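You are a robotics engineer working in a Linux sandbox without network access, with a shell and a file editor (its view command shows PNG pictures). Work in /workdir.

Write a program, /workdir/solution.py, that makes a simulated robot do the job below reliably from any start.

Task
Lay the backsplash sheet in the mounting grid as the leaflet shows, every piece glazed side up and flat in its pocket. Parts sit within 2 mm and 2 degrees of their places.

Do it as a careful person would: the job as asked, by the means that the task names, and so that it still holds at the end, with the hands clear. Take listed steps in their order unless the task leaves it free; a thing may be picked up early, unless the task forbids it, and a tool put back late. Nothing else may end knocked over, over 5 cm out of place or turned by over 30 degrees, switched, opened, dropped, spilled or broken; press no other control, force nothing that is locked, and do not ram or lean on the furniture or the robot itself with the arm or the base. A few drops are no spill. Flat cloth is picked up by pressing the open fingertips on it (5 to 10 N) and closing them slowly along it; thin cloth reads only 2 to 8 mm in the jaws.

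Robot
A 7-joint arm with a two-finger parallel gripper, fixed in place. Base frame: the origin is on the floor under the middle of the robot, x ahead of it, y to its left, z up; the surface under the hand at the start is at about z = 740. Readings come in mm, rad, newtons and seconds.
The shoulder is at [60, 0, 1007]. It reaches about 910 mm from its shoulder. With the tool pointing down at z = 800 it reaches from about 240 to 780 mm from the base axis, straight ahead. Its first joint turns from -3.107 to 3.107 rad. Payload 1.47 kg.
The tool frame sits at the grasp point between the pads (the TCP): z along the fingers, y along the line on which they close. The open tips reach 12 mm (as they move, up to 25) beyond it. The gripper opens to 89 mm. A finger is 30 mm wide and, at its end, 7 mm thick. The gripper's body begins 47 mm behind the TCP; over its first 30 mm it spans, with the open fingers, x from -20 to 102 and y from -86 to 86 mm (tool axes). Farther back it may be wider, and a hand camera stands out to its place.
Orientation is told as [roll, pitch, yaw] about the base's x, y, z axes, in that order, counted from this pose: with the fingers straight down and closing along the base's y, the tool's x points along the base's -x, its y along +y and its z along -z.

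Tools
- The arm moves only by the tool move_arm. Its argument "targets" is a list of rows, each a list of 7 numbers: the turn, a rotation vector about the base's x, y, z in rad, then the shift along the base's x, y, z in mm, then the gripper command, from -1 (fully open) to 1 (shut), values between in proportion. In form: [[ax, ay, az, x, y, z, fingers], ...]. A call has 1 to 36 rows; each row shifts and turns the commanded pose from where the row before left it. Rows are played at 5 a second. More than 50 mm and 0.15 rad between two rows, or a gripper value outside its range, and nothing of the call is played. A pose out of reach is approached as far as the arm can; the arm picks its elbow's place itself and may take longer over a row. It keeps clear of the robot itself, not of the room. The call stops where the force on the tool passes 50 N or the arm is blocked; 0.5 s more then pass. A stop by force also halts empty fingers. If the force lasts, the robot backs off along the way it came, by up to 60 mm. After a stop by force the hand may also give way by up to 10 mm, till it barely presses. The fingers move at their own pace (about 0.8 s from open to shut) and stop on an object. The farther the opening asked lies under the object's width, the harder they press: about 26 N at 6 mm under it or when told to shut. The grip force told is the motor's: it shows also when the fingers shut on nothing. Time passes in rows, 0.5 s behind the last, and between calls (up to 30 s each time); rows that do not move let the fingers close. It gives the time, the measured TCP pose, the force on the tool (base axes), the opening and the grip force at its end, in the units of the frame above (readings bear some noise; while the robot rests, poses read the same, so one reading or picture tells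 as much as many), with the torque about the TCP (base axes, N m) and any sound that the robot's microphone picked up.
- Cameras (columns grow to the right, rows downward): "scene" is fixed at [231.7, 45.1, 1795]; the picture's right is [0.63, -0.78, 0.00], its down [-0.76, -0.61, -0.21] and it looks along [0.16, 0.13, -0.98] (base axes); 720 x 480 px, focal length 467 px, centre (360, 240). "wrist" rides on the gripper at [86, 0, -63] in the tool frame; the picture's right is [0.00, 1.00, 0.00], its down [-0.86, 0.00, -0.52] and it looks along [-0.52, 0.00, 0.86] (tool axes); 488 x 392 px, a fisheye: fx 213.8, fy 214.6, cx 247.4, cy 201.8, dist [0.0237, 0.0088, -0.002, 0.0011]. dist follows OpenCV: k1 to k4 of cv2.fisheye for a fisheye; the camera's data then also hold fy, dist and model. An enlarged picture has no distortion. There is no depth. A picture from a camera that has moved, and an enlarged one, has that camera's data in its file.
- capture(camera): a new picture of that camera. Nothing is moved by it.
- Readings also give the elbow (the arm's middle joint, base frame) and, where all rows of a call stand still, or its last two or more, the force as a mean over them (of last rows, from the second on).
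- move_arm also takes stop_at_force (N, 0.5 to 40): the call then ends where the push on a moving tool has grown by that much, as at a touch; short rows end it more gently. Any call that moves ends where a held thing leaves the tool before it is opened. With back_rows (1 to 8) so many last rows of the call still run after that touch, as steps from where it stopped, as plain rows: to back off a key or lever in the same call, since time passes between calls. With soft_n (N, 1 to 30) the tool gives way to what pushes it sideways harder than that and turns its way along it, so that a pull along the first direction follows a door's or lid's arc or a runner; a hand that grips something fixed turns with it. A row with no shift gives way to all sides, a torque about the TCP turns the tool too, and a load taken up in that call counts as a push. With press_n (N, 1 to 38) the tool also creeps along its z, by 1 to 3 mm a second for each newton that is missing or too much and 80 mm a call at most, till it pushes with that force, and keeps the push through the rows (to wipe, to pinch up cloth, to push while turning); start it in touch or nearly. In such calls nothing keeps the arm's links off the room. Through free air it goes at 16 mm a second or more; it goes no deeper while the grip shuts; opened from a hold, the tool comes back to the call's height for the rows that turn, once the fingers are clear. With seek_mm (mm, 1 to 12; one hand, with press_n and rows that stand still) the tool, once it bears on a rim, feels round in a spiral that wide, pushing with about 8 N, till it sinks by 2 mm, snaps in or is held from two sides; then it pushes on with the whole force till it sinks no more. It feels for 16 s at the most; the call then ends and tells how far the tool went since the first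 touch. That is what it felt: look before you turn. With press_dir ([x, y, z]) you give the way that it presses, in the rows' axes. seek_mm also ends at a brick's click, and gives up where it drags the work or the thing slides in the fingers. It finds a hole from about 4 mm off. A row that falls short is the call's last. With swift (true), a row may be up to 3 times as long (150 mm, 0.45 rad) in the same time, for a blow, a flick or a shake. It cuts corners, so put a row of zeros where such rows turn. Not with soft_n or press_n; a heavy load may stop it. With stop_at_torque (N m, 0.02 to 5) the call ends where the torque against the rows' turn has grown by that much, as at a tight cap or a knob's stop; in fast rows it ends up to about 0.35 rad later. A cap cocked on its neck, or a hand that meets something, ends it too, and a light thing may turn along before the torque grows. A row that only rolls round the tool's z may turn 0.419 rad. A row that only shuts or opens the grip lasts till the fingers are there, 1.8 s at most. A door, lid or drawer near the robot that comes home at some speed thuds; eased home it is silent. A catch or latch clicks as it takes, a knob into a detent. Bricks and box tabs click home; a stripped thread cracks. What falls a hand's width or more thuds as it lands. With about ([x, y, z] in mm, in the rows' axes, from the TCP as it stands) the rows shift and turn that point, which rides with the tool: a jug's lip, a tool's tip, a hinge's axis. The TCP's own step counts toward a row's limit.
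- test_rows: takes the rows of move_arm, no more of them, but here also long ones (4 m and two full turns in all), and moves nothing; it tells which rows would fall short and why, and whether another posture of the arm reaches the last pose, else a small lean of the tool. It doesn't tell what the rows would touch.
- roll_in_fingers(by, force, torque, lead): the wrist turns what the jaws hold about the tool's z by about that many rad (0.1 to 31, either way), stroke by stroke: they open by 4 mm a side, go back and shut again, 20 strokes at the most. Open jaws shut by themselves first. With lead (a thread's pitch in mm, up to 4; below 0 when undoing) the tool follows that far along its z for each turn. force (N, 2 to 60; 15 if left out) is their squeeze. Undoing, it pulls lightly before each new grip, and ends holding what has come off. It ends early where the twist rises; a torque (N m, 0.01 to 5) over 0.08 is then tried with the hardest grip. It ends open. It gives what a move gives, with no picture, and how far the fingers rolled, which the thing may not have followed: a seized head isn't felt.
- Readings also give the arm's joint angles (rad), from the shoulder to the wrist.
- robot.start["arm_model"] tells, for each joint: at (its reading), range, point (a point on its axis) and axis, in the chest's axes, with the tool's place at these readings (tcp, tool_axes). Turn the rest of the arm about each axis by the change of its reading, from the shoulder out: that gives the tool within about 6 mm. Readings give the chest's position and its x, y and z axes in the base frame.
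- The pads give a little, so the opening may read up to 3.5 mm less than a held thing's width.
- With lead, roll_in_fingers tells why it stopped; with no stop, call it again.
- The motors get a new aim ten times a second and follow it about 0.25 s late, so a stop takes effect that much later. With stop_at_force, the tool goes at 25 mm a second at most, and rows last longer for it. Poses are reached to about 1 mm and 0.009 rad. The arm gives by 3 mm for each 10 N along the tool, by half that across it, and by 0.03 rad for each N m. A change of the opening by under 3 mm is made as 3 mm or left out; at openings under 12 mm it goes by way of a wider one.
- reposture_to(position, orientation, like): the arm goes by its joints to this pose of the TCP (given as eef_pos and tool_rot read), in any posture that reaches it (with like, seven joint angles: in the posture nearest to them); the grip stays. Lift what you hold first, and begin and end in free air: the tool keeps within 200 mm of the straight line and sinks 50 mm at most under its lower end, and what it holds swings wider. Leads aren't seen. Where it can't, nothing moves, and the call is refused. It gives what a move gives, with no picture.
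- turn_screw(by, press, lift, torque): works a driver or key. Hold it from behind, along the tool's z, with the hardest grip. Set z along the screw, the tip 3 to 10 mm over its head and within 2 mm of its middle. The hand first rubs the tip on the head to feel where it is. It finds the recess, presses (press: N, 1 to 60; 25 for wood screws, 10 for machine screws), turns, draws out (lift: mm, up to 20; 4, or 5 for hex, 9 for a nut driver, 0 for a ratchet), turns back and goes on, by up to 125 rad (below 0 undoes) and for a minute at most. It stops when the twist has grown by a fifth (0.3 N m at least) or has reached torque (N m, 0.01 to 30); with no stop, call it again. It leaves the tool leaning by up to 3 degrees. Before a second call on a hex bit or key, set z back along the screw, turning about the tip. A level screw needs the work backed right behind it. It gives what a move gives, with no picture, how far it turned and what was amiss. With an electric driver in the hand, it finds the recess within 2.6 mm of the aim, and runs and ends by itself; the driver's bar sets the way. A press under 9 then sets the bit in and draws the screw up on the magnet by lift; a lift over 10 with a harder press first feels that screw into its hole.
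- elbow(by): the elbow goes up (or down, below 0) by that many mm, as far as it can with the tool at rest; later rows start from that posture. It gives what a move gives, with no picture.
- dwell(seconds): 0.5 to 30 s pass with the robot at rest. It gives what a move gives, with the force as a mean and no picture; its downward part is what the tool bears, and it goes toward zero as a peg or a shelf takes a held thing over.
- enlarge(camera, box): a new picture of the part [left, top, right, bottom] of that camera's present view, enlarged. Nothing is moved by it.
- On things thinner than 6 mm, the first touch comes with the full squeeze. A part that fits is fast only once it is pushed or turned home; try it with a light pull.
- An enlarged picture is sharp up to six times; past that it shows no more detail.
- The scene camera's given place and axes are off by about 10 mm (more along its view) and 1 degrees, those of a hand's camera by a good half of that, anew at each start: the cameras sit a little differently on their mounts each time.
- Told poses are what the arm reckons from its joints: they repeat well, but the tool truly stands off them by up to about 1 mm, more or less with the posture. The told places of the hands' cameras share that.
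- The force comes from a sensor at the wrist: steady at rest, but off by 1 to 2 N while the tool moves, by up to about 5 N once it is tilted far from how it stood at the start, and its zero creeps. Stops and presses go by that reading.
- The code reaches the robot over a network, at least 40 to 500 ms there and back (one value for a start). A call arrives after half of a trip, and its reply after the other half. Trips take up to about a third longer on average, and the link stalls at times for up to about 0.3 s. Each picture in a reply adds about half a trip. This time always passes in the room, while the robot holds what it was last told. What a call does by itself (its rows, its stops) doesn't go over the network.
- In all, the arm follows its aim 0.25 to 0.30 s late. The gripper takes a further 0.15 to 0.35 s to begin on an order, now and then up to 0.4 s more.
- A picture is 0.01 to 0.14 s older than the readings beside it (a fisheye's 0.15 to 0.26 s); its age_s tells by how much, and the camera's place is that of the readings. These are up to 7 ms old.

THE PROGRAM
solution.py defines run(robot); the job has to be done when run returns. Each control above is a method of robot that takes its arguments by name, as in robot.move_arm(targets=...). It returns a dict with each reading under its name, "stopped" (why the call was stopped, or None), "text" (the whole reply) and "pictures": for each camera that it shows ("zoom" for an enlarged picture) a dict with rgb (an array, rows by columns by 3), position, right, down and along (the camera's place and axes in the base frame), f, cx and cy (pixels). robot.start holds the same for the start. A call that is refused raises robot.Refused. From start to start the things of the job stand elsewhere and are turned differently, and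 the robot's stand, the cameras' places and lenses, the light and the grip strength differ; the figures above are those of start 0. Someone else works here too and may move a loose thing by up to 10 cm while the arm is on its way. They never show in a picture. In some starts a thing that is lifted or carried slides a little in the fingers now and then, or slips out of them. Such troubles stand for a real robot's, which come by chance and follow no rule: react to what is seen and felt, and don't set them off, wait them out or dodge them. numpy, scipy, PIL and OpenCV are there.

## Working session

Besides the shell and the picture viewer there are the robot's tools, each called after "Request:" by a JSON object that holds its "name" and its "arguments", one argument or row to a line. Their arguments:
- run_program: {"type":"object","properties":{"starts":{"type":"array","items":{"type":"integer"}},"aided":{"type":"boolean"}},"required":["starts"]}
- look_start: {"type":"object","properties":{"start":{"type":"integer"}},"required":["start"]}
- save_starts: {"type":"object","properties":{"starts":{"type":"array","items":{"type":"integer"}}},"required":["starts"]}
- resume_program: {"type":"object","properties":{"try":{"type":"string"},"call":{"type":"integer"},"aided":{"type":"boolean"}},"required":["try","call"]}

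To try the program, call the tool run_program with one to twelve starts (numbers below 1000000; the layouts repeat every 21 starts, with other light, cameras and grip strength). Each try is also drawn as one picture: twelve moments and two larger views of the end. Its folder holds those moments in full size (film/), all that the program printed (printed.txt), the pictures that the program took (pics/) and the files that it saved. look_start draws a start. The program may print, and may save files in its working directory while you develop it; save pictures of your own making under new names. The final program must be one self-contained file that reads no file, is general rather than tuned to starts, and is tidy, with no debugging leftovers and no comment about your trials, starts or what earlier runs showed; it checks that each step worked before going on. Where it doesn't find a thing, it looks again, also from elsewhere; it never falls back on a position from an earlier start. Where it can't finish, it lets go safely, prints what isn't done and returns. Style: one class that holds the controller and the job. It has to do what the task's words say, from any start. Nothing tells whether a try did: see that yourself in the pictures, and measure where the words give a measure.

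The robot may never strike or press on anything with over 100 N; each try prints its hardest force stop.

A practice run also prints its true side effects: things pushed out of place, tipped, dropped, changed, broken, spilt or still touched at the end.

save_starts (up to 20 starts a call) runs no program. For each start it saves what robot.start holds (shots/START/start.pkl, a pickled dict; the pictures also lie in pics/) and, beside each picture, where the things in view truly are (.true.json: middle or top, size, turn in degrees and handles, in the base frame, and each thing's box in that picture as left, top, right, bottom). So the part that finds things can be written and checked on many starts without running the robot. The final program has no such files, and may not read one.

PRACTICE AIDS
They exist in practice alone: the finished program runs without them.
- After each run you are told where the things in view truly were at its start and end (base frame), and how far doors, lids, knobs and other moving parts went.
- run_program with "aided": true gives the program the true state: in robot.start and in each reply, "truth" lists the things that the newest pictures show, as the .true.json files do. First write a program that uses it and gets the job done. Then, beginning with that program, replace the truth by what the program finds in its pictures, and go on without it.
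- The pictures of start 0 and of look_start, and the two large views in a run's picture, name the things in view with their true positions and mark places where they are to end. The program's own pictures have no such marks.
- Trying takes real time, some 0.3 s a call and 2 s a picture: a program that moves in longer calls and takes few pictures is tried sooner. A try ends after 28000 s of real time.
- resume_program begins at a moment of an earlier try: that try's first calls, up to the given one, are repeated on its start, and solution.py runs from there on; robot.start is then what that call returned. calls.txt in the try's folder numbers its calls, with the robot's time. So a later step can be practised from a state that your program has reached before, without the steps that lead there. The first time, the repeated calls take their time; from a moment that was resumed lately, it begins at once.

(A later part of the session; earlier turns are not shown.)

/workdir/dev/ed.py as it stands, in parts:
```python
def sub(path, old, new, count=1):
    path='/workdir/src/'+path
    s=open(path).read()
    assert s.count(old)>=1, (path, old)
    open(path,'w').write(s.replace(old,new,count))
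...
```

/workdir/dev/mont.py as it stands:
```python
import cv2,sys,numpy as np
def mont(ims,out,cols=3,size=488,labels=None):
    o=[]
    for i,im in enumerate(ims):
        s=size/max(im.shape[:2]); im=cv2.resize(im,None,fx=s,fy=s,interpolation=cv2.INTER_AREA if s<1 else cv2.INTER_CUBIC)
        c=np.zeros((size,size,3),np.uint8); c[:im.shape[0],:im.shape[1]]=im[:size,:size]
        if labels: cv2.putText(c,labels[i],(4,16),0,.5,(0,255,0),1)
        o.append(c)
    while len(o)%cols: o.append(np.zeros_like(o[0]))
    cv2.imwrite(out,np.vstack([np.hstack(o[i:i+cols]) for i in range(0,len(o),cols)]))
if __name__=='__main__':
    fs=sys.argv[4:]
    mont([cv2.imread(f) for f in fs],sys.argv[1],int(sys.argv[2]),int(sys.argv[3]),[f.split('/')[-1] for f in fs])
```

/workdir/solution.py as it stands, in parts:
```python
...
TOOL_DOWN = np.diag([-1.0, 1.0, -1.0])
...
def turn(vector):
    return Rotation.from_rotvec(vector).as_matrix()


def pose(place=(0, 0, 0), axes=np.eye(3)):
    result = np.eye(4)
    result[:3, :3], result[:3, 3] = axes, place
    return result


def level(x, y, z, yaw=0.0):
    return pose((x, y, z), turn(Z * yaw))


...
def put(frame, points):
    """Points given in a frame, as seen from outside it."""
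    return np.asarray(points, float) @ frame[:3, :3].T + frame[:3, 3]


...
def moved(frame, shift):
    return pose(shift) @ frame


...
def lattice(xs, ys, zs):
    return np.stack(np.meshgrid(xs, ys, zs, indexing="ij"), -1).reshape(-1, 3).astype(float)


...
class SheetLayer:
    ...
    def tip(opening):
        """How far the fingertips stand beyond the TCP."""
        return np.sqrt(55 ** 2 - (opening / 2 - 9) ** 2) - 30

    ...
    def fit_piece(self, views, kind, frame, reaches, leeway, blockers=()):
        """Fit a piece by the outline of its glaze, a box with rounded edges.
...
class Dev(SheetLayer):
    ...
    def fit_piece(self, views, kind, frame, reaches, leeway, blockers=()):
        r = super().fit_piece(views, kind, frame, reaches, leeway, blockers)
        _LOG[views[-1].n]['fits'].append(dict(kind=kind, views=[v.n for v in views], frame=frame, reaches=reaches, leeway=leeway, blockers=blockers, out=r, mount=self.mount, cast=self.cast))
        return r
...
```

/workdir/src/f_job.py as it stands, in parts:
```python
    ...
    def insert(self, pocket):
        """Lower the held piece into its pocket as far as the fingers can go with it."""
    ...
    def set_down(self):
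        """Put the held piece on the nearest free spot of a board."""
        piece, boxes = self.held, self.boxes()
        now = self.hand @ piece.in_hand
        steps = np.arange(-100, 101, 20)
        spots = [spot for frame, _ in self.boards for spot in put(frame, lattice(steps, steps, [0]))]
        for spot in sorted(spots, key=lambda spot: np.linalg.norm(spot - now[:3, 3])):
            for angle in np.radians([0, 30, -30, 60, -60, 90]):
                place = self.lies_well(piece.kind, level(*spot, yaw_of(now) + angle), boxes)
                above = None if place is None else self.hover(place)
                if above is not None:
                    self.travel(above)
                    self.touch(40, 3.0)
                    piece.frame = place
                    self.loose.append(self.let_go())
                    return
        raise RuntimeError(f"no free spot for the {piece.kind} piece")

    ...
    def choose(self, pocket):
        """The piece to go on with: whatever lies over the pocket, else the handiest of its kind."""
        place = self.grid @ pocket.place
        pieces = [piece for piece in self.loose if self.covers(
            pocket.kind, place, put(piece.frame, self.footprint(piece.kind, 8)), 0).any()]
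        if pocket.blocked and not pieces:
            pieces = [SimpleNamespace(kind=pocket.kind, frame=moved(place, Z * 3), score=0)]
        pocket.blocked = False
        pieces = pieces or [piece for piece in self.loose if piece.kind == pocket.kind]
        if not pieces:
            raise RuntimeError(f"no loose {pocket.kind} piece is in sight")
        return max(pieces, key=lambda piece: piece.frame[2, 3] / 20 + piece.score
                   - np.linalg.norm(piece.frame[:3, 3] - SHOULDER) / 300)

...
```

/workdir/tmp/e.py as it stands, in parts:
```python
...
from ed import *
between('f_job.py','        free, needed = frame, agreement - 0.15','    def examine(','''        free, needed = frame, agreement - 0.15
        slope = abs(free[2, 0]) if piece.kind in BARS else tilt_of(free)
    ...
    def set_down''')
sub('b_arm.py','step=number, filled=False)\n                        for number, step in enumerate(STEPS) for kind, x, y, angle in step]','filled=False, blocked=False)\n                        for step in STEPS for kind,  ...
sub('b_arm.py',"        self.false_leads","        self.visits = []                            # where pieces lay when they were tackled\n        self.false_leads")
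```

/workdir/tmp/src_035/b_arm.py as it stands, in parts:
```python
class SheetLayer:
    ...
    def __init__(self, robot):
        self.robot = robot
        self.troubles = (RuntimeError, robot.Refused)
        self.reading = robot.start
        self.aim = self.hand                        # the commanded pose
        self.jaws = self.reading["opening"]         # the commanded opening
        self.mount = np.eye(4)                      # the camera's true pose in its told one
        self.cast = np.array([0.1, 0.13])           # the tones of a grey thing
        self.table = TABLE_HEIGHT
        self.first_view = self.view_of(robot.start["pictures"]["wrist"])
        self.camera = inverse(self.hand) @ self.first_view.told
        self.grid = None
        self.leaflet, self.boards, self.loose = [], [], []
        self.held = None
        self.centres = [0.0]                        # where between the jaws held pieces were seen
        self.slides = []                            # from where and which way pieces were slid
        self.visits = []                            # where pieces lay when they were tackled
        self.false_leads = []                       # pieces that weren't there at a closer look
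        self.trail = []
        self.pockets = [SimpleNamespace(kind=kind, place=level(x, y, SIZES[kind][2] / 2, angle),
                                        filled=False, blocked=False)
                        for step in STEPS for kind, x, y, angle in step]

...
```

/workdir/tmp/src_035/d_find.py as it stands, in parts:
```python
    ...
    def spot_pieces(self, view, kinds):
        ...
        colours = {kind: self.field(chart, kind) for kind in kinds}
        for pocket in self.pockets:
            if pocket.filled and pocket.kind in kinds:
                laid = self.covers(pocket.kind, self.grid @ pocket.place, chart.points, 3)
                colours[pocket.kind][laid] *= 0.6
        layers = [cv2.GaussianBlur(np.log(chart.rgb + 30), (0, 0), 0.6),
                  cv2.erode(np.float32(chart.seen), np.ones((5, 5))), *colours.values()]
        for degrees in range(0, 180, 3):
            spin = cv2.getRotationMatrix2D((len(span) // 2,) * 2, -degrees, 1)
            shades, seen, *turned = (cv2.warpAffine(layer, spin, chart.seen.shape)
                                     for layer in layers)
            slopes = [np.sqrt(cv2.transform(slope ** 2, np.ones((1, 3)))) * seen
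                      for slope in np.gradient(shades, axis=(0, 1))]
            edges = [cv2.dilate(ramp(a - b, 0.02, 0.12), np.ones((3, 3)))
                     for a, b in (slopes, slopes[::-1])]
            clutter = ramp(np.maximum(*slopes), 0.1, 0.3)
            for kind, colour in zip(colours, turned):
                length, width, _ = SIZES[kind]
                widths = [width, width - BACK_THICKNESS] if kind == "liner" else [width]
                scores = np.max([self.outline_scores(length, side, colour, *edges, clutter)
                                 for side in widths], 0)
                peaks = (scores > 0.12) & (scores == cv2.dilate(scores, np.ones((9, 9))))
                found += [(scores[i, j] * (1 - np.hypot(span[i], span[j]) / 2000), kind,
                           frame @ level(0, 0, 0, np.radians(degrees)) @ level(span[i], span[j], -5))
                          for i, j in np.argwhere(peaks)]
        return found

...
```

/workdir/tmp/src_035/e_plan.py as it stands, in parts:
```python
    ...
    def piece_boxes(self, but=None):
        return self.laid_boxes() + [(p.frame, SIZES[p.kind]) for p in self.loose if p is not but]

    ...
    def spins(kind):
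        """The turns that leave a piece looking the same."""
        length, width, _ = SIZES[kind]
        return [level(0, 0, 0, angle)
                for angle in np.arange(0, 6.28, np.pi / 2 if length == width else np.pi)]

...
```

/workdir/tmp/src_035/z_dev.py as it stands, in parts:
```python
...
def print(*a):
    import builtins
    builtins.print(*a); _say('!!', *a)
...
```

View /workdir/tmp/m.png

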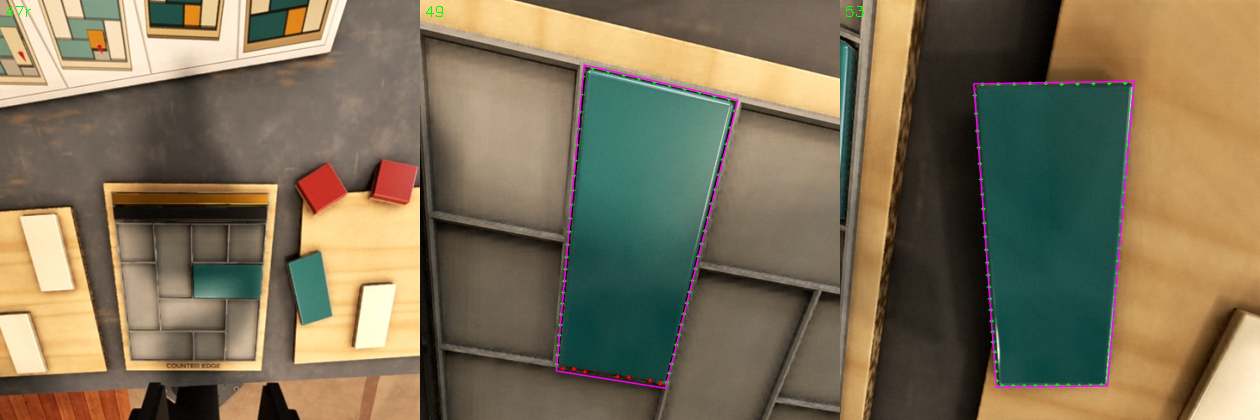

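```bash
cd /workdir && python3 - <<'EOF'
import sys; sys.path.insert(0,'dev')
from ed import sub, between
sub('f_job.py',"piece.frame[2, 3] / 20 + piece.score\n","piece.frame[2, 3] / 20 + 2 * piece.score\n")
sub('b_arm.py',"self.troubles = (RuntimeError, robot.Refused)","self.troubles = (RuntimeError, ValueError, robot.Refused)")
EOF
cat build.sh; cat > build.sh <<'EOF'
#!/bin/bash
cd /workdir/src
if [ "$1" = dev ]; then cat a_head.py b_arm.py c_see.py d_find.py e_plan.py f_job.py z_dev.py > ../solution.py
else cat a_head.py b_arm.py c_see.py d_find.py e_plan.py f_job.py | grep -v 'self\.debug\|self\.marks\|self\.trail' | sed -e :a -e '/^\n*$/{$d;N;ba' -e '}' > ../solution.py; fi
python3 -m py_compile ../solution.py && wc -l ../solution.py
EOF
./build.sh; awk 'length>100 {print FILENAME": "FNR": "$0}' solution.py; python3 -m pyflakes solution.py 2>&1 | head; python3 - <<'EOF'
import re
s=open('/workdir/solution.py').read()
for n in re.findall(r'def (\w+)',s)+re.findall(r'^([A-Z_]+) =',s,re.M):
    if len(re.findall(r'\b'+n+r'\b',s))<2: print('unused',n)
EOF
```

```text
#!/bin/bash
# build.sh [dev]  -> solution.py
cd /workdir/src
cat a_head.py b_arm.py c_see.py d_find.py e_plan.py f_job.py > ../solution.py
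[ "$1" = dev ] && cat z_dev.py >> ../solution.py
python3 -m py_compile ../solution.py && wc -l ../solution.py
1643 ../solution.py
solution.py: 693:         """The grid's rough pose from its narrow wooden rim, or None if the picture doesn't show it."""
solution.py: 795:                            frame @ level(0, 0, 0, np.radians(degrees)) @ level(span[i], span[j], -5))
solution.py: 908:             tips = pose((shift, 0, height / 2 - depth + 12 * abs(pitch)), TOOL_DOWN @ turn(Y * pitch))
solution.py: 910:             options += [(cost, spin @ tips @ pose(-Z * self.tip(width))) for spin in self.spins(kind)]
solution.py: 944:         """The best tool pose, in the piece's frame, to take it from a pose (and lay it); or None."""
solution.py: 957:         """Whether a point is surely over the table: among the things on it, or beside the boards."""
solution.py: 983:         """Where to press on a piece to slide it: its leading part or, if it leans, its raised part."""
solution.py: 1446:         spots = [spot for frame, _ in self.boards for spot in put(frame, lattice(steps, steps, [0]))]
solution.py: 1480:             frame, agreement = self.fit_piece([view], kind, moved(place, Z * proud), (8, 4, 2.5, 1.5),
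solution.py: 1572:         """One step toward turning the fallen liner glazed side up; it is looked at anew after it."""
python3.13: No module named pyflakes
unused __init__
```

```bash
cd /workdir && python3 - <<'EOF'
import sys; sys.path.insert(0,'dev')
from ed import sub, between
sub('d_find.py',"The grid's rough pose from its narrow wooden rim, or None if the picture doesn't show it.","The grid's rough pose from its narrow wooden rim, or None if it doesn't show.")
sub('d_find.py','''                found += [(scores[i, j] * (1 - np.hypot(span[i], span[j]) / 2000), kind,
                           frame @ level(0, 0, 0, np.radians(degrees)) @ level(span[i], span[j], -5))
                          for i, j in np.argwhere(peaks)]
''','''                found += [(scores[i, j] * (1 - np.hypot(span[i], span[j]) / 2000), kind,
                           axes @ level(span[i], span[j], -5)) for i, j in np.argwhere(peaks)]
''')
sub('d_find.py','''            spin = cv2.getRotationMatrix2D(''','''            axes = frame @ level(0, 0, 0, np.radians(degrees))
            spin = cv2.getRotationMatrix2D(''')
sub('e_plan.py','''            tips = pose((shift, 0, height / 2 - depth + 12 * abs(pitch)), TOOL_DOWN @ turn(Y * pitch))
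            cost = 20 * abs(pitch) + abs(shift) / 8 + (deepest - depth) / 2
            options += [(cost, spin @ tips @ pose(-Z * self.tip(width))) for spin in self.spins(kind)]
''','''            tips = (shift, 0, height / 2 - depth + 12 * abs(pitch))
            hand = pose(tips, TOOL_DOWN @ turn(Y * pitch)) @ pose(-Z * self.tip(width))
            cost = 20 * abs(pitch) + abs(shift) / 8 + (deepest - depth) / 2
            options += [(cost, spin @ hand) for spin in self.spins(kind)]
''')
sub('e_plan.py',"The best tool pose, in the piece's frame, to take it from a pose (and lay it); or None.","The best tool pose, in the piece's frame, to take it (and lay it); or None.")
sub('e_plan.py',"Whether a point is surely over the table: among the things on it, or beside the boards.","Whether a point is surely over the table: among the things on it, or by the boards.")
sub('e_plan.py',"Where to press on a piece to slide it: its leading part or, if it leans, its raised part.","Where to press on a piece to slide it: its leading part, or its raised part.")
sub('f_job.py','''        steps = np.arange(-100, 101, 20)
        spots = [spot for frame, _ in self.boards for spot in put(frame, lattice(steps, steps, [0]))]
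''','''        steps = lattice(range(-100, 101, 20), range(-100, 101, 20), [0])
        spots = [spot for frame, _ in self.boards for spot in put(frame, steps)]
''')
sub('f_job.py','''            frame, agreement = self.fit_piece([view], kind, moved(place, Z * proud), (8, 4, 2.5, 1.5),
                                              (4, 4, 3, 0.1, 0.05, 0.05), self.piece_boxes())
''','''            frame, agreement = self.fit_piece(
                [view], kind, moved(place, Z * proud), (8, 4, 2.5, 1.5), (4, 4, 3, 0.1, 0.05, 0.05),
                self.piece_boxes())
''')
sub('f_job.py',"One step toward turning the fallen liner glazed side up; it is looked at anew after it.","One step toward turning the fallen liner glazed side up; then it is looked at anew.")
EOF
./build.sh; awk 'length>100 {print FILENAME": "FNR": "$0}' solution.py; ./build.sh dev
```

```text
1645 ../solution.py
1735 ../solution.py
```

Request:
{"name": "run_program", "arguments": {
  "starts": [54,46,42,55,56,57,58,60,61,63]
}}

```text
start 54: the program ran to its end; ended at 493 s after 359 calls; force stops 0; side effects: none; picture: runs/040_start54/film.png
truly, at the start (base frame, mm): tile mounting grid middle [404.0, 434.0, 748.0], turned -43.0 degrees; herringbone tile middle [229.0, 515.0, 757.0], turned 45.0 degrees; herringbone tile middle [173.0, 571.0, 757.0], turned 45.0 degrees; herringbone tile middle [123.0, 666.0, 757.0], turned -6.0 degrees; herringbone tile middle [322.0, 608.0, 757.0], turned 45.0 degrees; herringbone tile middle [501.0, 271.0, 757.0], turned 46.0 degrees; herringbone tile middle [559.0, 215.0, 757.0], turned 46.0 degrees; accent tile middle [292.0, 675.0, 757.0], turned -67.0 degrees; accent tile middle [606.0, 376.0, 757.0], turned 86.0 degrees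; accent tile middle [675.0, 333.0, 757.0], turned -162.0 degrees; accent tile middle [192.0, 783.0, 753.0], turned -17.0 degrees; pencil liner middle [639.0, 207.0, 760.0], turned 46.0 degrees; brass edge trim middle [754.0, 215.0, 755.0], turned 25.0 degrees; trim board middle [597.0, 247.0, 746.0], turned -44.0 degrees
truly, at the end (base frame, mm): tile mounting grid middle [404.0, 434.0, 748.0], turned -43.0 degrees; herringbone tile middle [376.0, 406.0, 757.0], turned 137.0 degrees; herringbone tile middle [411.0, 480.0, 757.0], turned 47.0 degrees; herringbone tile middle [303.0, 402.0, 757.0], turned -43.0 degrees; herringbone tile middle [416.0, 333.0, 757.0], turned 47.0 degrees; herringbone tile middle [450.0, 407.0, 757.0], turned -43.0 degrees; herringbone tile middle [337.0, 477.0, 757.0], turned 47.0 degrees; accent tile middle [504.0, 428.0, 757.0], turned -133.0 degrees; accent tile middle [390.0, 534.0, 757.0], turned 137.0 degrees; accent tile middle [467.0, 463.0, 757.0], turned -133.0 degrees; accent tile middle [360.0, 349.0, 757.0], turned -43.0 degrees; pencil liner middle [472.0, 507.0, 760.0], turned 137.0 degrees; brass edge trim middle [485.0, 521.0, 758.0], turned 137.0 degrees; trim board middle [597.0, 247.0, 746.0], turned -44.0 degrees; tile board middle [219.0, 618.0, 746.0], turned -45.0 degrees
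The sheet is laid.

start 46: the program ran to its end; ended at 731 s after 435 calls; force stops 0; side effects: none; picture: runs/040_start46/film.png
truly, at the start (base frame, mm): tile mounting grid middle [446.0, 407.0, 748.0], turned -42.0 degrees; herringbone tile middle [249.0, 497.0, 757.0], turned 43.0 degrees; herringbone tile middle [217.0, 587.0, 757.0], turned -147.0 degrees; herringbone tile middle [130.0, 523.0, 754.0], turned -34.0 degrees; herringbone tile middle [164.0, 659.0, 757.0], turned 63.0 degrees; herringbone tile middle [537.0, 198.0, 757.0], turned 49.0 degrees; herringbone tile middle [597.0, 146.0, 757.0], turned 49.0 degrees; accent tile middle [338.0, 677.0, 757.0], turned 104.0 degrees; accent tile middle [649.0, 351.0, 753.0], turned -31.0 degrees; accent tile middle [691.0, 280.0, 757.0], turned 123.0 degrees; accent tile middle [289.0, 745.0, 755.0], turned -82.0 degrees; pencil liner middle [678.0, 143.0, 760.0], turned 49.0 degrees; brass edge trim middle [713.0, 113.0, 758.0], turned 49.0 degrees; trim board middle [634.0, 181.0, 746.0], turned -41.0 degrees
truly, at the end (base frame, mm): tile mounting grid middle [446.0, 407.0, 748.0], turned -42.0 degrees; herringbone tile middle [419.0, 377.0, 757.0], turned -42.0 degrees; herringbone tile middle [452.0, 452.0, 757.0], turned -132.0 degrees; herringbone tile middle [345.0, 374.0, 757.0], turned -42.0 degrees; herringbone tile middle [460.0, 305.0, 757.0], turned 48.0 degrees; herringbone tile middle [493.0, 381.0, 757.0], turned -42.0 degrees; herringbone tile middle [379.0, 449.0, 757.0], turned 47.0 degrees; accent tile middle [546.0, 402.0, 757.0], turned 48.0 degrees; accent tile middle [508.0, 437.0, 757.0], turned -43.0 degrees; accent tile middle [431.0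, 507.0, 757.0], turned 138.0 degrees; accent tile middle [404.0, 321.0, 757.0], turned -133.0 degrees; pencil liner middle [513.0, 481.0, 760.0], turned -42.0 degrees; brass edge trim middle [525.0, 495.0, 758.0], turned -42.0 degrees; trim board middle [634.0, 181.0, 746.0], turned -41.0 degrees; tile board middle [242.0, 601.0, 746.0], turned -47.0 degrees; backsplash leaflet middle [741.0, 561.0, 873.0], turned -58.0 degrees
The sheet is laid.

start 42: the program ran to its end; ended at 532 s after 383 calls; force stops 0; side effects: none; picture: runs/040_start42/film.png
truly, at the start (base frame, mm): tile mounting grid middle [512.0, 152.0, 748.0], turned -87.0 degrees; herringbone tile middle [396.0, 350.0, 757.0], turned -10.0 degrees; herringbone tile middle [422.0, 429.0, 757.0], turned -4.0 degrees; herringbone tile middle [483.0, 536.0, 757.0], turned 106.0 degrees; herringbone tile middle [548.0, 340.0, 757.0], turned -4.0 degrees; herringbone tile middle [387.0, -56.0, 757.0], turned -5.0 degrees; herringbone tile middle [431.0, -122.0, 757.0], turned -5.0 degrees; accent tile middle [521.0, 418.0, 757.0], turned 114.0 degrees; accent tile middle [556.0, -53.0, 757.0], turned -5.0 degrees; accent tile middle [548.0, -133.0, 757.0], turned -5.0 degrees; accent tile middle [561.0, 500.0, 757.0], turned -4.0 degrees; pencil liner middle [475.0, -189.0, 760.0], turned -5.0 degrees; brass edge trim middle [471.0, -235.0, 758.0], turned -5.0 degrees; trim board middle [480.0, -132.0, 746.0], turned -95.0 degrees
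truly, at the end (base frame, mm): tile mounting grid middle [512.0, 152.0, 748.0], turned -87.0 degrees; herringbone tile middle [472.0, 150.0, 757.0], turned 93.0 degrees; herringbone tile middle [451.0, 71.0, 757.0], turned 3.0 degrees; herringbone tile middle [417.0, 200.0, 757.0], turned 93.0 degrees; herringbone tile middle [549.0, 180.0, 757.0], turned 3.0 degrees; herringbone tile middle [527.0, 102.0, 757.0], turned 93.0 degrees; herringbone tile middle [494.0, 230.0, 757.0], turned 3.0 degrees; accent tile middle [581.0, 78.0, 757.0], turned 93.0 degrees; accent tile middle [572.0, 233.0, 757.0], turned 3.0 degrees; accent tile middle [577.0, 130.0, 757.0], turned 3.0 degrees; accent tile middle [422.0, 122.0, 757.0], turned -87.0 degrees; pencil liner middle [612.0, 157.0, 760.0], turned 93.0 degrees; brass edge trim middle [630.0, 158.0, 758.0], turned 93.0 degrees; trim board middle [480.0, -132.0, 746.0], turned -95.0 degrees; backsplash leaflet middle [784.0, 261.0, 873.0], turned -86.0 degrees
Looking again: the trim piece has slipped out
Looking again: the red piece has slipped out
The sheet is laid.

start 55: the program ran to its end; ended at 149 s after 69 calls; force stops 0; side effects: none; picture: runs/040_start55/film.png
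truly, at the start (base frame, mm): tile mounting grid middle [330.0, 396.0, 748.0], turned -40.0 degrees; herringbone tile middle [113.0, 482.0, 757.0], turned 46.0 degrees; herringbone tile middle [28.0, 509.0, 757.0], turned 40.0 degrees; herringbone tile middle [69.0, 619.0, 757.0], turned -40.0 degrees; herringbone tile middle [204.0, 577.0, 757.0], turned 46.0 degrees; herringbone tile middle [421.0, 181.0, 757.0], turned 57.0 degrees; herringbone tile middle [488.0, 138.0, 757.0], turned 57.0 degrees; accent tile middle [175.0, 650.0, 757.0], turned 98.0 degrees; accent tile middle [501.0, 324.0, 757.0], turned -63.0 degrees; accent tile middle [552.0, 238.0, 757.0], turned 57.0 degrees; accent tile middle [125.0, 754.0, 753.0], turned -71.0 degrees; pencil liner middle [568.0, 147.0, 760.0], turned 57.0 degrees; brass edge trim middle [607.0, 122.0, 758.0], turned 57.0 degrees; trim board middle [520.0, 178.0, 746.0], turned -33.0 degrees
truly, at the end (base frame, mm): tile mounting grid middle [330.0, 396.0, 748.0], turned -40.0 degrees; herringbone tile middle [113.0, 482.0, 757.0], turned 46.0 degrees; herringbone tile middle [28.0, 509.0, 757.0], turned 40.0 degrees; herringbone tile middle [69.0, 619.0, 757.0], turned -40.0 degrees; herringbone tile middle [204.0, 577.0, 757.0], turned 46.0 degrees; herringbone tile middle [421.0, 181.0, 757.0], turned 57.0 degrees; herringbone tile middle [488.0, 138.0, 757.0], turned 57.0 degrees; accent tile middle [175.0, 650.0, 757.0], turned 98.0 degrees; accent tile middle [501.0, 324.0, 757.0], turned -63.0 degrees; accent tile middle [552.0, 238.0, 757.0], turned 57.0 degrees; accent tile middle [125.0, 754.0, 753.0], turned -71.0 degrees; pencil liner middle [568.0, 147.0, 760.0], turned 57.0 degrees; brass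 edge trim middle [607.0, 122.0, 758.0], turned 57.0 degrees; backsplash leaflet middle [530.0, 625.0, 873.0], turned -48.0 degrees; trim board middle [520.0, 178.0, 746.0], turned -33.0 degrees; tile board middle [101.0, 585.0, 746.0], turned -44.0 degrees
Looking again: the grid has been moved
Looking again: the grid has been moved
Looking again: the grid has been moved
Looking again: the grid has been moved
Stopped: the grid couldn't be made out
Not laid: trim, liner, teal, teal, teal, cream, cream, cream, red, red, amber, amber

start 56: the program ran to its end; ended at 543 s after 393 calls; force stops 0; side effects: none; picture: runs/040_start56/film.png
truly, at the start (base frame, mm): tile mounting grid middle [358.0, 444.0, 748.0], turned -41.0 degrees; herringbone tile middle [168.0, 527.0, 757.0], turned 48.0 degrees; herringbone tile middle [109.0, 580.0, 757.0], turned 48.0 degrees; herringbone tile middle [49.0, 634.0, 757.0], turned 48.0 degrees; herringbone tile middle [256.0, 625.0, 757.0], turned 48.0 degrees; herringbone tile middle [487.0, 244.0, 757.0], turned 41.0 degrees; herringbone tile middle [498.0, 150.0, 757.0], turned 57.0 degrees; accent tile middle [231.0, 709.0, 757.0], turned -28.0 degrees; accent tile middle [576.0, 322.0, 757.0], turned 41.0 degrees; accent tile middle [649.0, 291.0, 757.0], turned -91.0 degrees; accent tile middle [184.0, 774.0, 756.0], turned -176.0 degrees; pencil liner middle [619.0, 169.0, 760.0], turned 41.0 degrees; brass edge trim middle [650.0, 135.0, 758.0], turned 41.0 degrees; trim board middle [581.0, 213.0, 746.0], turned -49.0 degrees
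truly, at the end (base frame, mm): tile mounting grid middle [358.0, 444.0, 748.0], turned -41.0 degrees; herringbone tile middle [405.0, 419.0, 757.0], turned 139.0 degrees; herringbone tile middle [364.0, 490.0, 757.0], turned 49.0 degrees; herringbone tile middle [259.0, 409.0, 757.0], turned 139.0 degrees; herringbone tile middle [374.0, 343.0, 757.0], turned 49.0 degrees; herringbone tile middle [332.0, 414.0, 757.0], turned 139.0 degrees; herringbone tile middle [290.0, 485.0, 757.0], turned 49.0 degrees; accent tile middle [459.0, 441.0, 757.0], turned -42.0 degrees; accent tile middle [342.0, 544.0, 757.0], turned 49.0 degrees; accent tile middle [420.0, 475.0, 757.0], turned -41.0 degrees; accent tile middle [317.0, 358.0, 757.0], turned 139.0 degrees; pencil liner middle [424.0, 519.0, 760.0], turned 139.0 degrees; brass edge trim middle [436.0, 533.0, 758.0], turned 139.0 degrees; tile board middle [153.0, 629.0, 746.0], turned -42.0 degrees; trim board middle [581.0, 213.0, 746.0], turned -49.0 degrees; backsplash leaflet middle [612.0, 625.0, 873.0], turned -48.0 degrees
Looking again: the trim piece isn't where it was seen
The sheet is laid.

start 57: the program ran to its end; ended at 492 s after 357 calls; force stops 0; side effects: none; picture: runs/040_start57/film.png
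truly, at the start (base frame, mm): tile mounting grid middle [483.0, 148.0, 748.0], turned -92.0 degrees; herringbone tile middle [446.0, 350.0, 757.0], turned 6.0 degrees; herringbone tile middle [438.0, 429.0, 757.0], turned 6.0 degrees; herringbone tile middle [410.0, 538.0, 757.0], turned 63.0 degrees; herringbone tile middle [577.0, 363.0, 757.0], turned 6.0 degrees; herringbone tile middle [499.0, -38.0, 757.0], turned -6.0 degrees; herringbone tile middle [421.0, -119.0, 757.0], turned -7.0 degrees; accent tile middle [571.0, 443.0, 757.0], turned 6.0 degrees; accent tile middle [591.0, -43.0, 757.0], turned -14.0 degrees; accent tile middle [597.0, -136.0, 757.0], turned 79.0 degrees; accent tile middle [502.0, 561.0, 756.0], turned 69.0 degrees; pencil liner middle [532.0, -185.0, 760.0], turned -6.0 degrees; brass edge trim middle [527.0, -231.0, 758.0], turned -6.0 degrees; trim board middle [539.0, -128.0, 746.0], turned -96.0 degrees
truly, at the end (base frame, mm): tile mounting grid middle [483.0, 148.0, 748.0], turned -92.0 degrees; herringbone tile middle [443.0, 150.0, 757.0], turned 88.0 degrees; herringbone tile middle [523.0, 173.0, 757.0], turned -2.0 degrees; herringbone tile middle [394.0, 204.0, 757.0], turned 88.0 degrees; herringbone tile middle [415.0, 73.0, 757.0], turned -2.0 degrees; herringbone tile middle [493.0, 96.0, 757.0], turned 88.0 degrees; herringbone tile middle [473.0, 227.0, 757.0], turned -2.0 degrees; accent tile middle [544.0, 68.0, 757.0], turned -2.0 degrees; accent tile middle [550.0, 224.0, 757.0], turned -2.0 degrees; accent tile middle [546.0, 120.0, 757.0], turned 88.0 degrees; accent tile middle [390.0, 127.0, 757.0], turned -2.0 degrees; pencil liner middle [583.0, 144.0, 760.0], turned 87.0 degrees; brass edge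 trim middle [601.0, 144.0, 758.0], turned 88.0 degrees; trim board middle [539.0, -128.0, 746.0], turned -96.0 degrees
truly, parts that move: kettle switch turns from 0 (shut) to 14 (open) degrees: 0 at the start, 0 to 0 on the way, 0 at the end
The sheet is laid.

start 58: the program ran to its end; ended at 165 s after 71 calls; force stops 0; side effects: none; picture: runs/040_start58/film.png
truly, at the start (base frame, mm): tile mounting grid middle [488.0, 449.0, 748.0], turned -45.0 degrees; herringbone tile middle [276.0, 514.0, 757.0], turned 42.0 degrees; herringbone tile middle [245.0, 597.0, 757.0], turned -131.0 degrees; herringbone tile middle [106.0, 606.0, 755.0], turned -45.0 degrees; herringbone tile middle [414.0, 621.0, 757.0], turned 26.0 degrees; herringbone tile middle [556.0, 276.0, 757.0], turned 49.0 degrees; herringbone tile middle [633.0, 205.0, 757.0], turned 45.0 degrees; accent tile middle [175.0, 661.0, 757.0], turned 64.0 degrees; accent tile middle [660.0, 345.0, 757.0], turned 45.0 degrees; accent tile middle [716.0, 288.0, 757.0], turned 45.0 degrees; accent tile middle [269.0, 765.0, 757.0], turned 121.0 degrees; pencil liner middle [713.0, 195.0, 760.0], turned 45.0 degrees; brass edge trim middle [745.0, 163.0, 758.0], turned 45.0 degrees; tile board middle [272.0, 618.0, 746.0], turned -48.0 degrees
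truly, at the end (base frame, mm): tile mounting grid middle [488.0, 449.0, 748.0], turned -45.0 degrees; herringbone tile middle [276.0, 514.0, 757.0], turned 42.0 degrees; herringbone tile middle [245.0, 597.0, 757.0], turned -131.0 degrees; herringbone tile middle [106.0, 606.0, 755.0], turned -45.0 degrees; herringbone tile middle [414.0, 621.0, 757.0], turned 26.0 degrees; herringbone tile middle [556.0, 276.0, 757.0], turned 49.0 degrees; herringbone tile middle [633.0, 205.0, 757.0], turned 45.0 degrees; accent tile middle [175.0, 661.0, 757.0], turned 64.0 degrees; accent tile middle [660.0, 345.0, 757.0], turned 45.0 degrees; accent tile middle [716.0, 288.0, 757.0], turned 45.0 degrees; accent tile middle [269.0, 765.0, 757.0], turned 121.0 degrees; pencil liner middle [713.0, 195.0, 760.0], turned 45.0 degrees; brass edge trim middle [745.0, 163.0, 758.0], turned 45.0 degrees; backsplash leaflet middle [616.0, 728.0, 873.0], turned -45.0 degrees; trim board middle [672.0, 236.0, 746.0], turned -45.0 degrees; tile board middle [272.0, 618.0, 746.0], turned -48.0 degrees
Looking again: the grid has been moved
Looking again: the grid has been moved
Looking again: the grid has been moved
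Looking again: the grid has been moved
Stopped: the grid couldn't be made out
Not laid: trim, liner, teal, teal, teal, cream, cream, cream, red, red, amber, amber

start 60: the program ran to its end; ended at 569 s after 358 calls; force stops 0; side effects: none; picture: runs/040_start60/film.png
truly, at the start (base frame, mm): tile mounting grid middle [384.0, 308.0, 748.0], turned -39.0 degrees; herringbone tile middle [166.0, 348.0, 757.0], turned 44.0 degrees; herringbone tile middle [127.0, 456.0, 757.0], turned 46.0 degrees; herringbone tile middle [69.0, 512.0, 757.0], turned 46.0 degrees; herringbone tile middle [276.0, 495.0, 757.0], turned 46.0 degrees; herringbone tile middle [492.0, 138.0, 757.0], turned 40.0 degrees; herringbone tile middle [544.0, 77.0, 757.0], turned 40.0 degrees; accent tile middle [182.0, 559.0, 757.0], turned 29.0 degrees; accent tile middle [582.0, 214.0, 757.0], turned 40.0 degrees; accent tile middle [635.0, 140.0, 757.0], turned 110.0 degrees; accent tile middle [155.0, 657.0, 757.0], turned 32.0 degrees; pencil liner middle [623.0, 61.0, 760.0], turned 40.0 degrees; brass edge trim middle [652.0, 26.0, 758.0], turned 40.0 degrees; trim board middle [585.0, 105.0, 746.0], turned -50.0 degrees
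truly, at the end (base frame, mm): tile mounting grid middle [384.0, 308.0, 748.0], turned -39.0 degrees; herringbone tile middle [433.0, 285.0, 757.0], turned -39.0 degrees; herringbone tile middle [315.0, 346.0, 757.0], turned 51.0 degrees; herringbone tile middle [287.0, 269.0, 757.0], turned -39.0 degrees; herringbone tile middle [388.0, 354.0, 757.0], turned 51.0 degrees; herringbone tile middle [359.0, 277.0, 757.0], turned -39.0 degrees; herringbone tile middle [404.0, 208.0, 757.0], turned 51.0 degrees; accent tile middle [485.0, 309.0, 757.0], turned -38.0 degrees; accent tile middle [364.0, 407.0, 757.0], turned 51.0 degrees; accent tile middle [445.0, 342.0, 757.0], turned 141.0 degrees; accent tile middle [347.0, 219.0, 757.0], turned -39.0 degrees; pencil liner middle [447.0, 386.0, 760.0], turned -39.0 degrees; brass edge trim middle [458.0, 400.0, 758.0], turned -39.0 degrees; trim board middle [585.0, 105.0, 746.0], turned -50.0 degrees; backsplash leaflet middle [605.0, 531.0, 873.0], turned -46.0 degrees
truly, parts that move: kettle switch turns from 0 (shut) to 14 (open) degrees: 0 at the start, 0 to 0 on the way, 0 at the end
Looking again: the trim piece isn't where it was seen
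The sheet is laid.

start 61: the program ran to its end; ended at 815 s after 432 calls; force stops 0; side effects: none; picture: runs/040_start61/film.png
truly, at the start (base frame, mm): tile mounting grid middle [350.0, 339.0, 748.0], turned -46.0 degrees; herringbone tile middle [151.0, 444.0, 757.0], turned 42.0 degrees; herringbone tile middle [3.0, 503.0, 754.0], turned -56.0 degrees; herringbone tile middle [45.0, 613.0, 757.0], turned 54.0 degrees; herringbone tile middle [249.0, 532.0, 757.0], turned 42.0 degrees; herringbone tile middle [436.0, 174.0, 757.0], turned 42.0 degrees; herringbone tile middle [489.0, 114.0, 757.0], turned 42.0 degrees; accent tile middle [197.0, 593.0, 757.0], turned 42.0 degrees; accent tile middle [550.0, 265.0, 757.0], turned -170.0 degrees; accent tile middle [577.0, 193.0, 757.0], turned 42.0 degrees; accent tile middle [154.0, 725.0, 756.0], turned -169.0 degrees; pencil liner middle [569.0, 101.0, 760.0], turned 42.0 degrees; brass edge trim middle [599.0, 67.0, 758.0], turned 42.0 degrees; trim board middle [530.0, 144.0, 746.0], turned -48.0 degrees; tile board middle [146.0, 548.0, 746.0], turned -48.0 degrees; backsplash leaflet middle [586.0, 544.0, 873.0], turned -37.0 degrees
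truly, at the end (base frame, mm): tile mounting grid middle [350.0, 339.0, 748.0], turned -46.0 degrees; herringbone tile middle [321.0, 312.0, 757.0], turned 133.0 degrees; herringbone tile middle [356.0, 237.0, 757.0], turned -136.0 degrees; herringbone tile middle [247.0, 314.0, 757.0], turned 134.0 degrees; herringbone tile middle [360.0, 384.0, 757.0], turned 44.0 degrees; herringbone tile middle [394.0, 309.0, 757.0], turned -46.0 degrees; herringbone tile middle [286.0, 386.0, 757.0], turned 44.0 degrees; accent tile middle [450.0, 327.0, 757.0], turned 44.0 degrees; accent tile middle [414.0, 365.0, 757.0], turned -136.0 degrees; accent tile middle [343.0, 440.0, 757.0], turned 44.0 degrees; accent tile middle [302.0, 256.0, 757.0], turned 134.0 degrees; pencil liner middle [422.0, 408.0, 760.0], turned 134.0 degrees; brass edge trim middle [435.0, 420.0, 758.0], turned 134.0 degrees; trim board middle [530.0, 144.0, 746.0], turned -48.0 degrees; backsplash leaflet middle [586.0, 544.0, 873.0], turned -37.0 degrees
Looking again: the grid has been moved
Looking again: the grid has been moved
The sheet is laid.

start 63: the program ran to its end; ended at 497 s after 348 calls; force stops 0; side effects: none; picture: runs/040_start63/film.png
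truly, at the start (base frame, mm): tile mounting grid middle [512.0, 152.0, 748.0], turned -87.0 degrees; herringbone tile middle [396.0, 350.0, 757.0], turned -10.0 degrees; herringbone tile middle [422.0, 429.0, 757.0], turned -4.0 degrees; herringbone tile middle [483.0, 536.0, 757.0], turned 106.0 degrees; herringbone tile middle [548.0, 340.0, 757.0], turned -4.0 degrees; herringbone tile middle [387.0, -56.0, 757.0], turned -5.0 degrees; herringbone tile middle [431.0, -122.0, 757.0], turned -5.0 degrees; accent tile middle [521.0, 418.0, 757.0], turned 114.0 degrees; accent tile middle [556.0, -53.0, 757.0], turned -5.0 degrees; accent tile middle [548.0, -133.0, 757.0], turned -5.0 degrees; accent tile middle [561.0, 500.0, 757.0], turned -4.0 degrees; pencil liner middle [475.0, -189.0, 760.0], turned -5.0 degrees; brass edge trim middle [471.0, -235.0, 758.0], turned -5.0 degrees; tile board middle [488.0, 425.0, 746.0], turned -94.0 degrees; backsplash leaflet middle [784.0, 261.0, 873.0], turned -86.0 degrees
truly, at the end (base frame, mm): tile mounting grid middle [512.0, 152.0, 748.0], turned -87.0 degrees; herringbone tile middle [472.0, 150.0, 757.0], turned 93.0 degrees; herringbone tile middle [549.0, 180.0, 757.0], turned 3.0 degrees; herringbone tile middle [418.0, 199.0, 757.0], turned 93.0 degrees; herringbone tile middle [450.0, 71.0, 757.0], turned 3.0 degrees; herringbone tile middle [526.0, 102.0, 757.0], turned 93.0 degrees; herringbone tile middle [494.0, 229.0, 757.0], turned 3.0 degrees; accent tile middle [580.0, 78.0, 757.0], turned 93.0 degrees; accent tile middle [577.0, 129.0, 757.0], turned 3.0 degrees; accent tile middle [572.0, 234.0, 757.0], turned 3.0 degrees; accent tile middle [422.0, 122.0, 757.0], turned -87.0 degrees;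 pencil liner middle [612.0, 157.0, 760.0], turned 93.0 degrees; brass edge trim middle [630.0, 158.0, 758.0], turned 93.0 degrees; trim board middle [480.0, -132.0, 746.0], turned -95.0 degrees; backsplash leaflet middle [784.0, 261.0, 873.0], turned -86.0 degrees
The sheet is laid.
```

```bash
cd /workdir && for s in 55 58 61; do head -14 runs/040_start$s/dev.txt | cut -c1-120 | grep -v find_p; done; for s in 54 46 42 56 57 60 63; do grep -m4 track_grid runs/040_start$s/dev.txt | awk '{printf "%s ", $(NF-1)}'; echo; done; python3 dev/show.py 040_start55 2 560 8 9
```

```text
   spot_grid [337.6 395.6 752. ] yaw-39.0 tilt0.0 0.96 #1
   cal [332.07 398.75 752.  ] yaw-39.8 tilt0.0 1.00 [ 0.43 -1.08  7.2  -0.2  -0.73 -0.27]
   cal [330.84 395.52 752.  ] yaw-39.9 tilt0.0 1.00 [ 1.83  2.96  8.53 -0.06 -0.81 -0.21]
   cal [330.78 395.78 752.  ] yaw-40.1 tilt0.0 0.99 [ 1.36  2.68  8.39 -0.08 -0.87  0.06]
   track_grid [-0.12 -0.31 -0.    0.   -0.   -0.  ] 1.00 #7
   track_grid [-0.    0.01 -0.    0.    0.   -0.03] 0.00 #8
   learn_bench RAISED the grid has been moved [359.7 385.1 811.5] #8
!! Looking again: the grid has been moved
   spot_grid [336.6 397.1 752. ] yaw-39.0 tilt0.0 0.95 #9
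   cal [332.05 398.86 752.  ] yaw-39.8 tilt0.0 1.00 [ 0.33 -1.05  6.78 -0.19 -0.74 -0.28]
   cal [330.4  395.39 752.  ] yaw-39.8 tilt0.0 1.00 [ 1.62  2.05  7.95 -0.25 -0.82 -0.23]
   cal [330.38 396.01 752.  ] yaw-40.5 tilt0.0 1.00 [ 0.89  2.02  7.92 -0.19 -1.02  0.42]
   track_grid [-0.11 -0.01  0.   -0.   -0.   -0.03] 1.00 #15
   spot_grid [494.6 452.8 752. ] yaw-45.0 tilt0.0 0.94 #1
   spot_grid [493.6 450.4 752. ] yaw-45.0 tilt0.0 0.98 #2
   cal [493.61 453.62 752.  ] yaw-45.5 tilt0.0 1.00 [ 0.15 -0.32  3.43  0.39 -0.17 -0.07]
   cal [487.98 450.98 752.  ] yaw-45.5 tilt0.0 1.00 [-1.43  5.22  5.44  0.39 -0.26 -0.04]
   cal [487.97 450.73 752.  ] yaw-45.2 tilt0.0 1.00 [-1.5   5.97  5.75  0.48 -0.12 -0.31]
   track_grid [ 0.25  0.14  0.   -0.    0.   -0.03] 1.00 #8
   track_grid [ 0.   -0.33  0.   -0.   -0.   -0.03] 0.00 #9
   learn_bench RAISED the grid has been moved [518.7 440.2 811.4] #9
!! Looking again: the grid has been moved
   spot_grid [494.  450.7 752. ] yaw-45.0 tilt0.0 0.99 #10
   cal [493.79 453.61 752.  ] yaw-45.5 tilt0.0 1.00 [ 0.14 -0.36  3.53  0.35 -0.14 -0.06]
   cal [488.43 451.   752.  ] yaw-45.5 tilt0.0 1.00 [-1.1   5.3   5.58  0.41 -0.26 -0.04]
   cal [488.11 450.51 752.  ] yaw-44.8 tilt0.0 1.00 [-0.81  6.08  5.72  0.48 -0.04 -0.68]
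   spot_grid [348.3 341.5 752. ] yaw-48.0 tilt0.0 0.88 #1
   cal [350.12 342.47 752.  ] yaw-46.7 tilt0.0 1.00 [-0.03 -0.44  4.04 -0.02  0.01  0.02]
   cal [351.3  339.35 752.  ] yaw-46.8 tilt0.0 1.00 [2.93 1.4  4.77 0.09 0.01 0.06]
   cal [350.97 339.09 752.  ] yaw-46.3 tilt0.0 1.00 [ 2.6   1.35  4.55  0.05  0.22 -0.35]
   track_grid [ 0.03  0.01  0.   -0.   -0.    0.02] 1.00 #7
   track_grid [ 0.    0.58  0.   -0.   -0.    0.06] 0.00 #8
   learn_bench RAISED the grid has been moved [380.9 325.8 811.4] #8
!! Looking again: the grid has been moved
   spot_grid [348.1 345.2 752. ] yaw-48.0 tilt0.0 0.81 #9
   cal [350.2  342.88 752.  ] yaw-46.7 tilt0.0 1.00 [-0.2  -0.55  3.96 -0.01  0.01  0.02]
   cal [351.35 339.45 752.  ] yaw-46.8 tilt0.0 1.00 [2.97 1.85 4.83 0.15 0.02 0.07]
   cal [351.05 339.07 752.  ] yaw-46.2 tilt0.0 1.00 [ 2.54  1.29  4.52  0.03  0.31 -0.48]
   track_grid [ 0.16 -0.19  0.   -0.   -0.    0.03] 0.97 #15
1.00 1.00 0.71 1.00 
1.00 0.88 1.00 1.00 
1.00 1.00 1.00 1.00 
1.00 1.00 1.00 1.00 
1.00 1.00 1.00 1.00 
1.00 1.00 1.00 1.00 
1.00 0.69 0.94 0.96 
```

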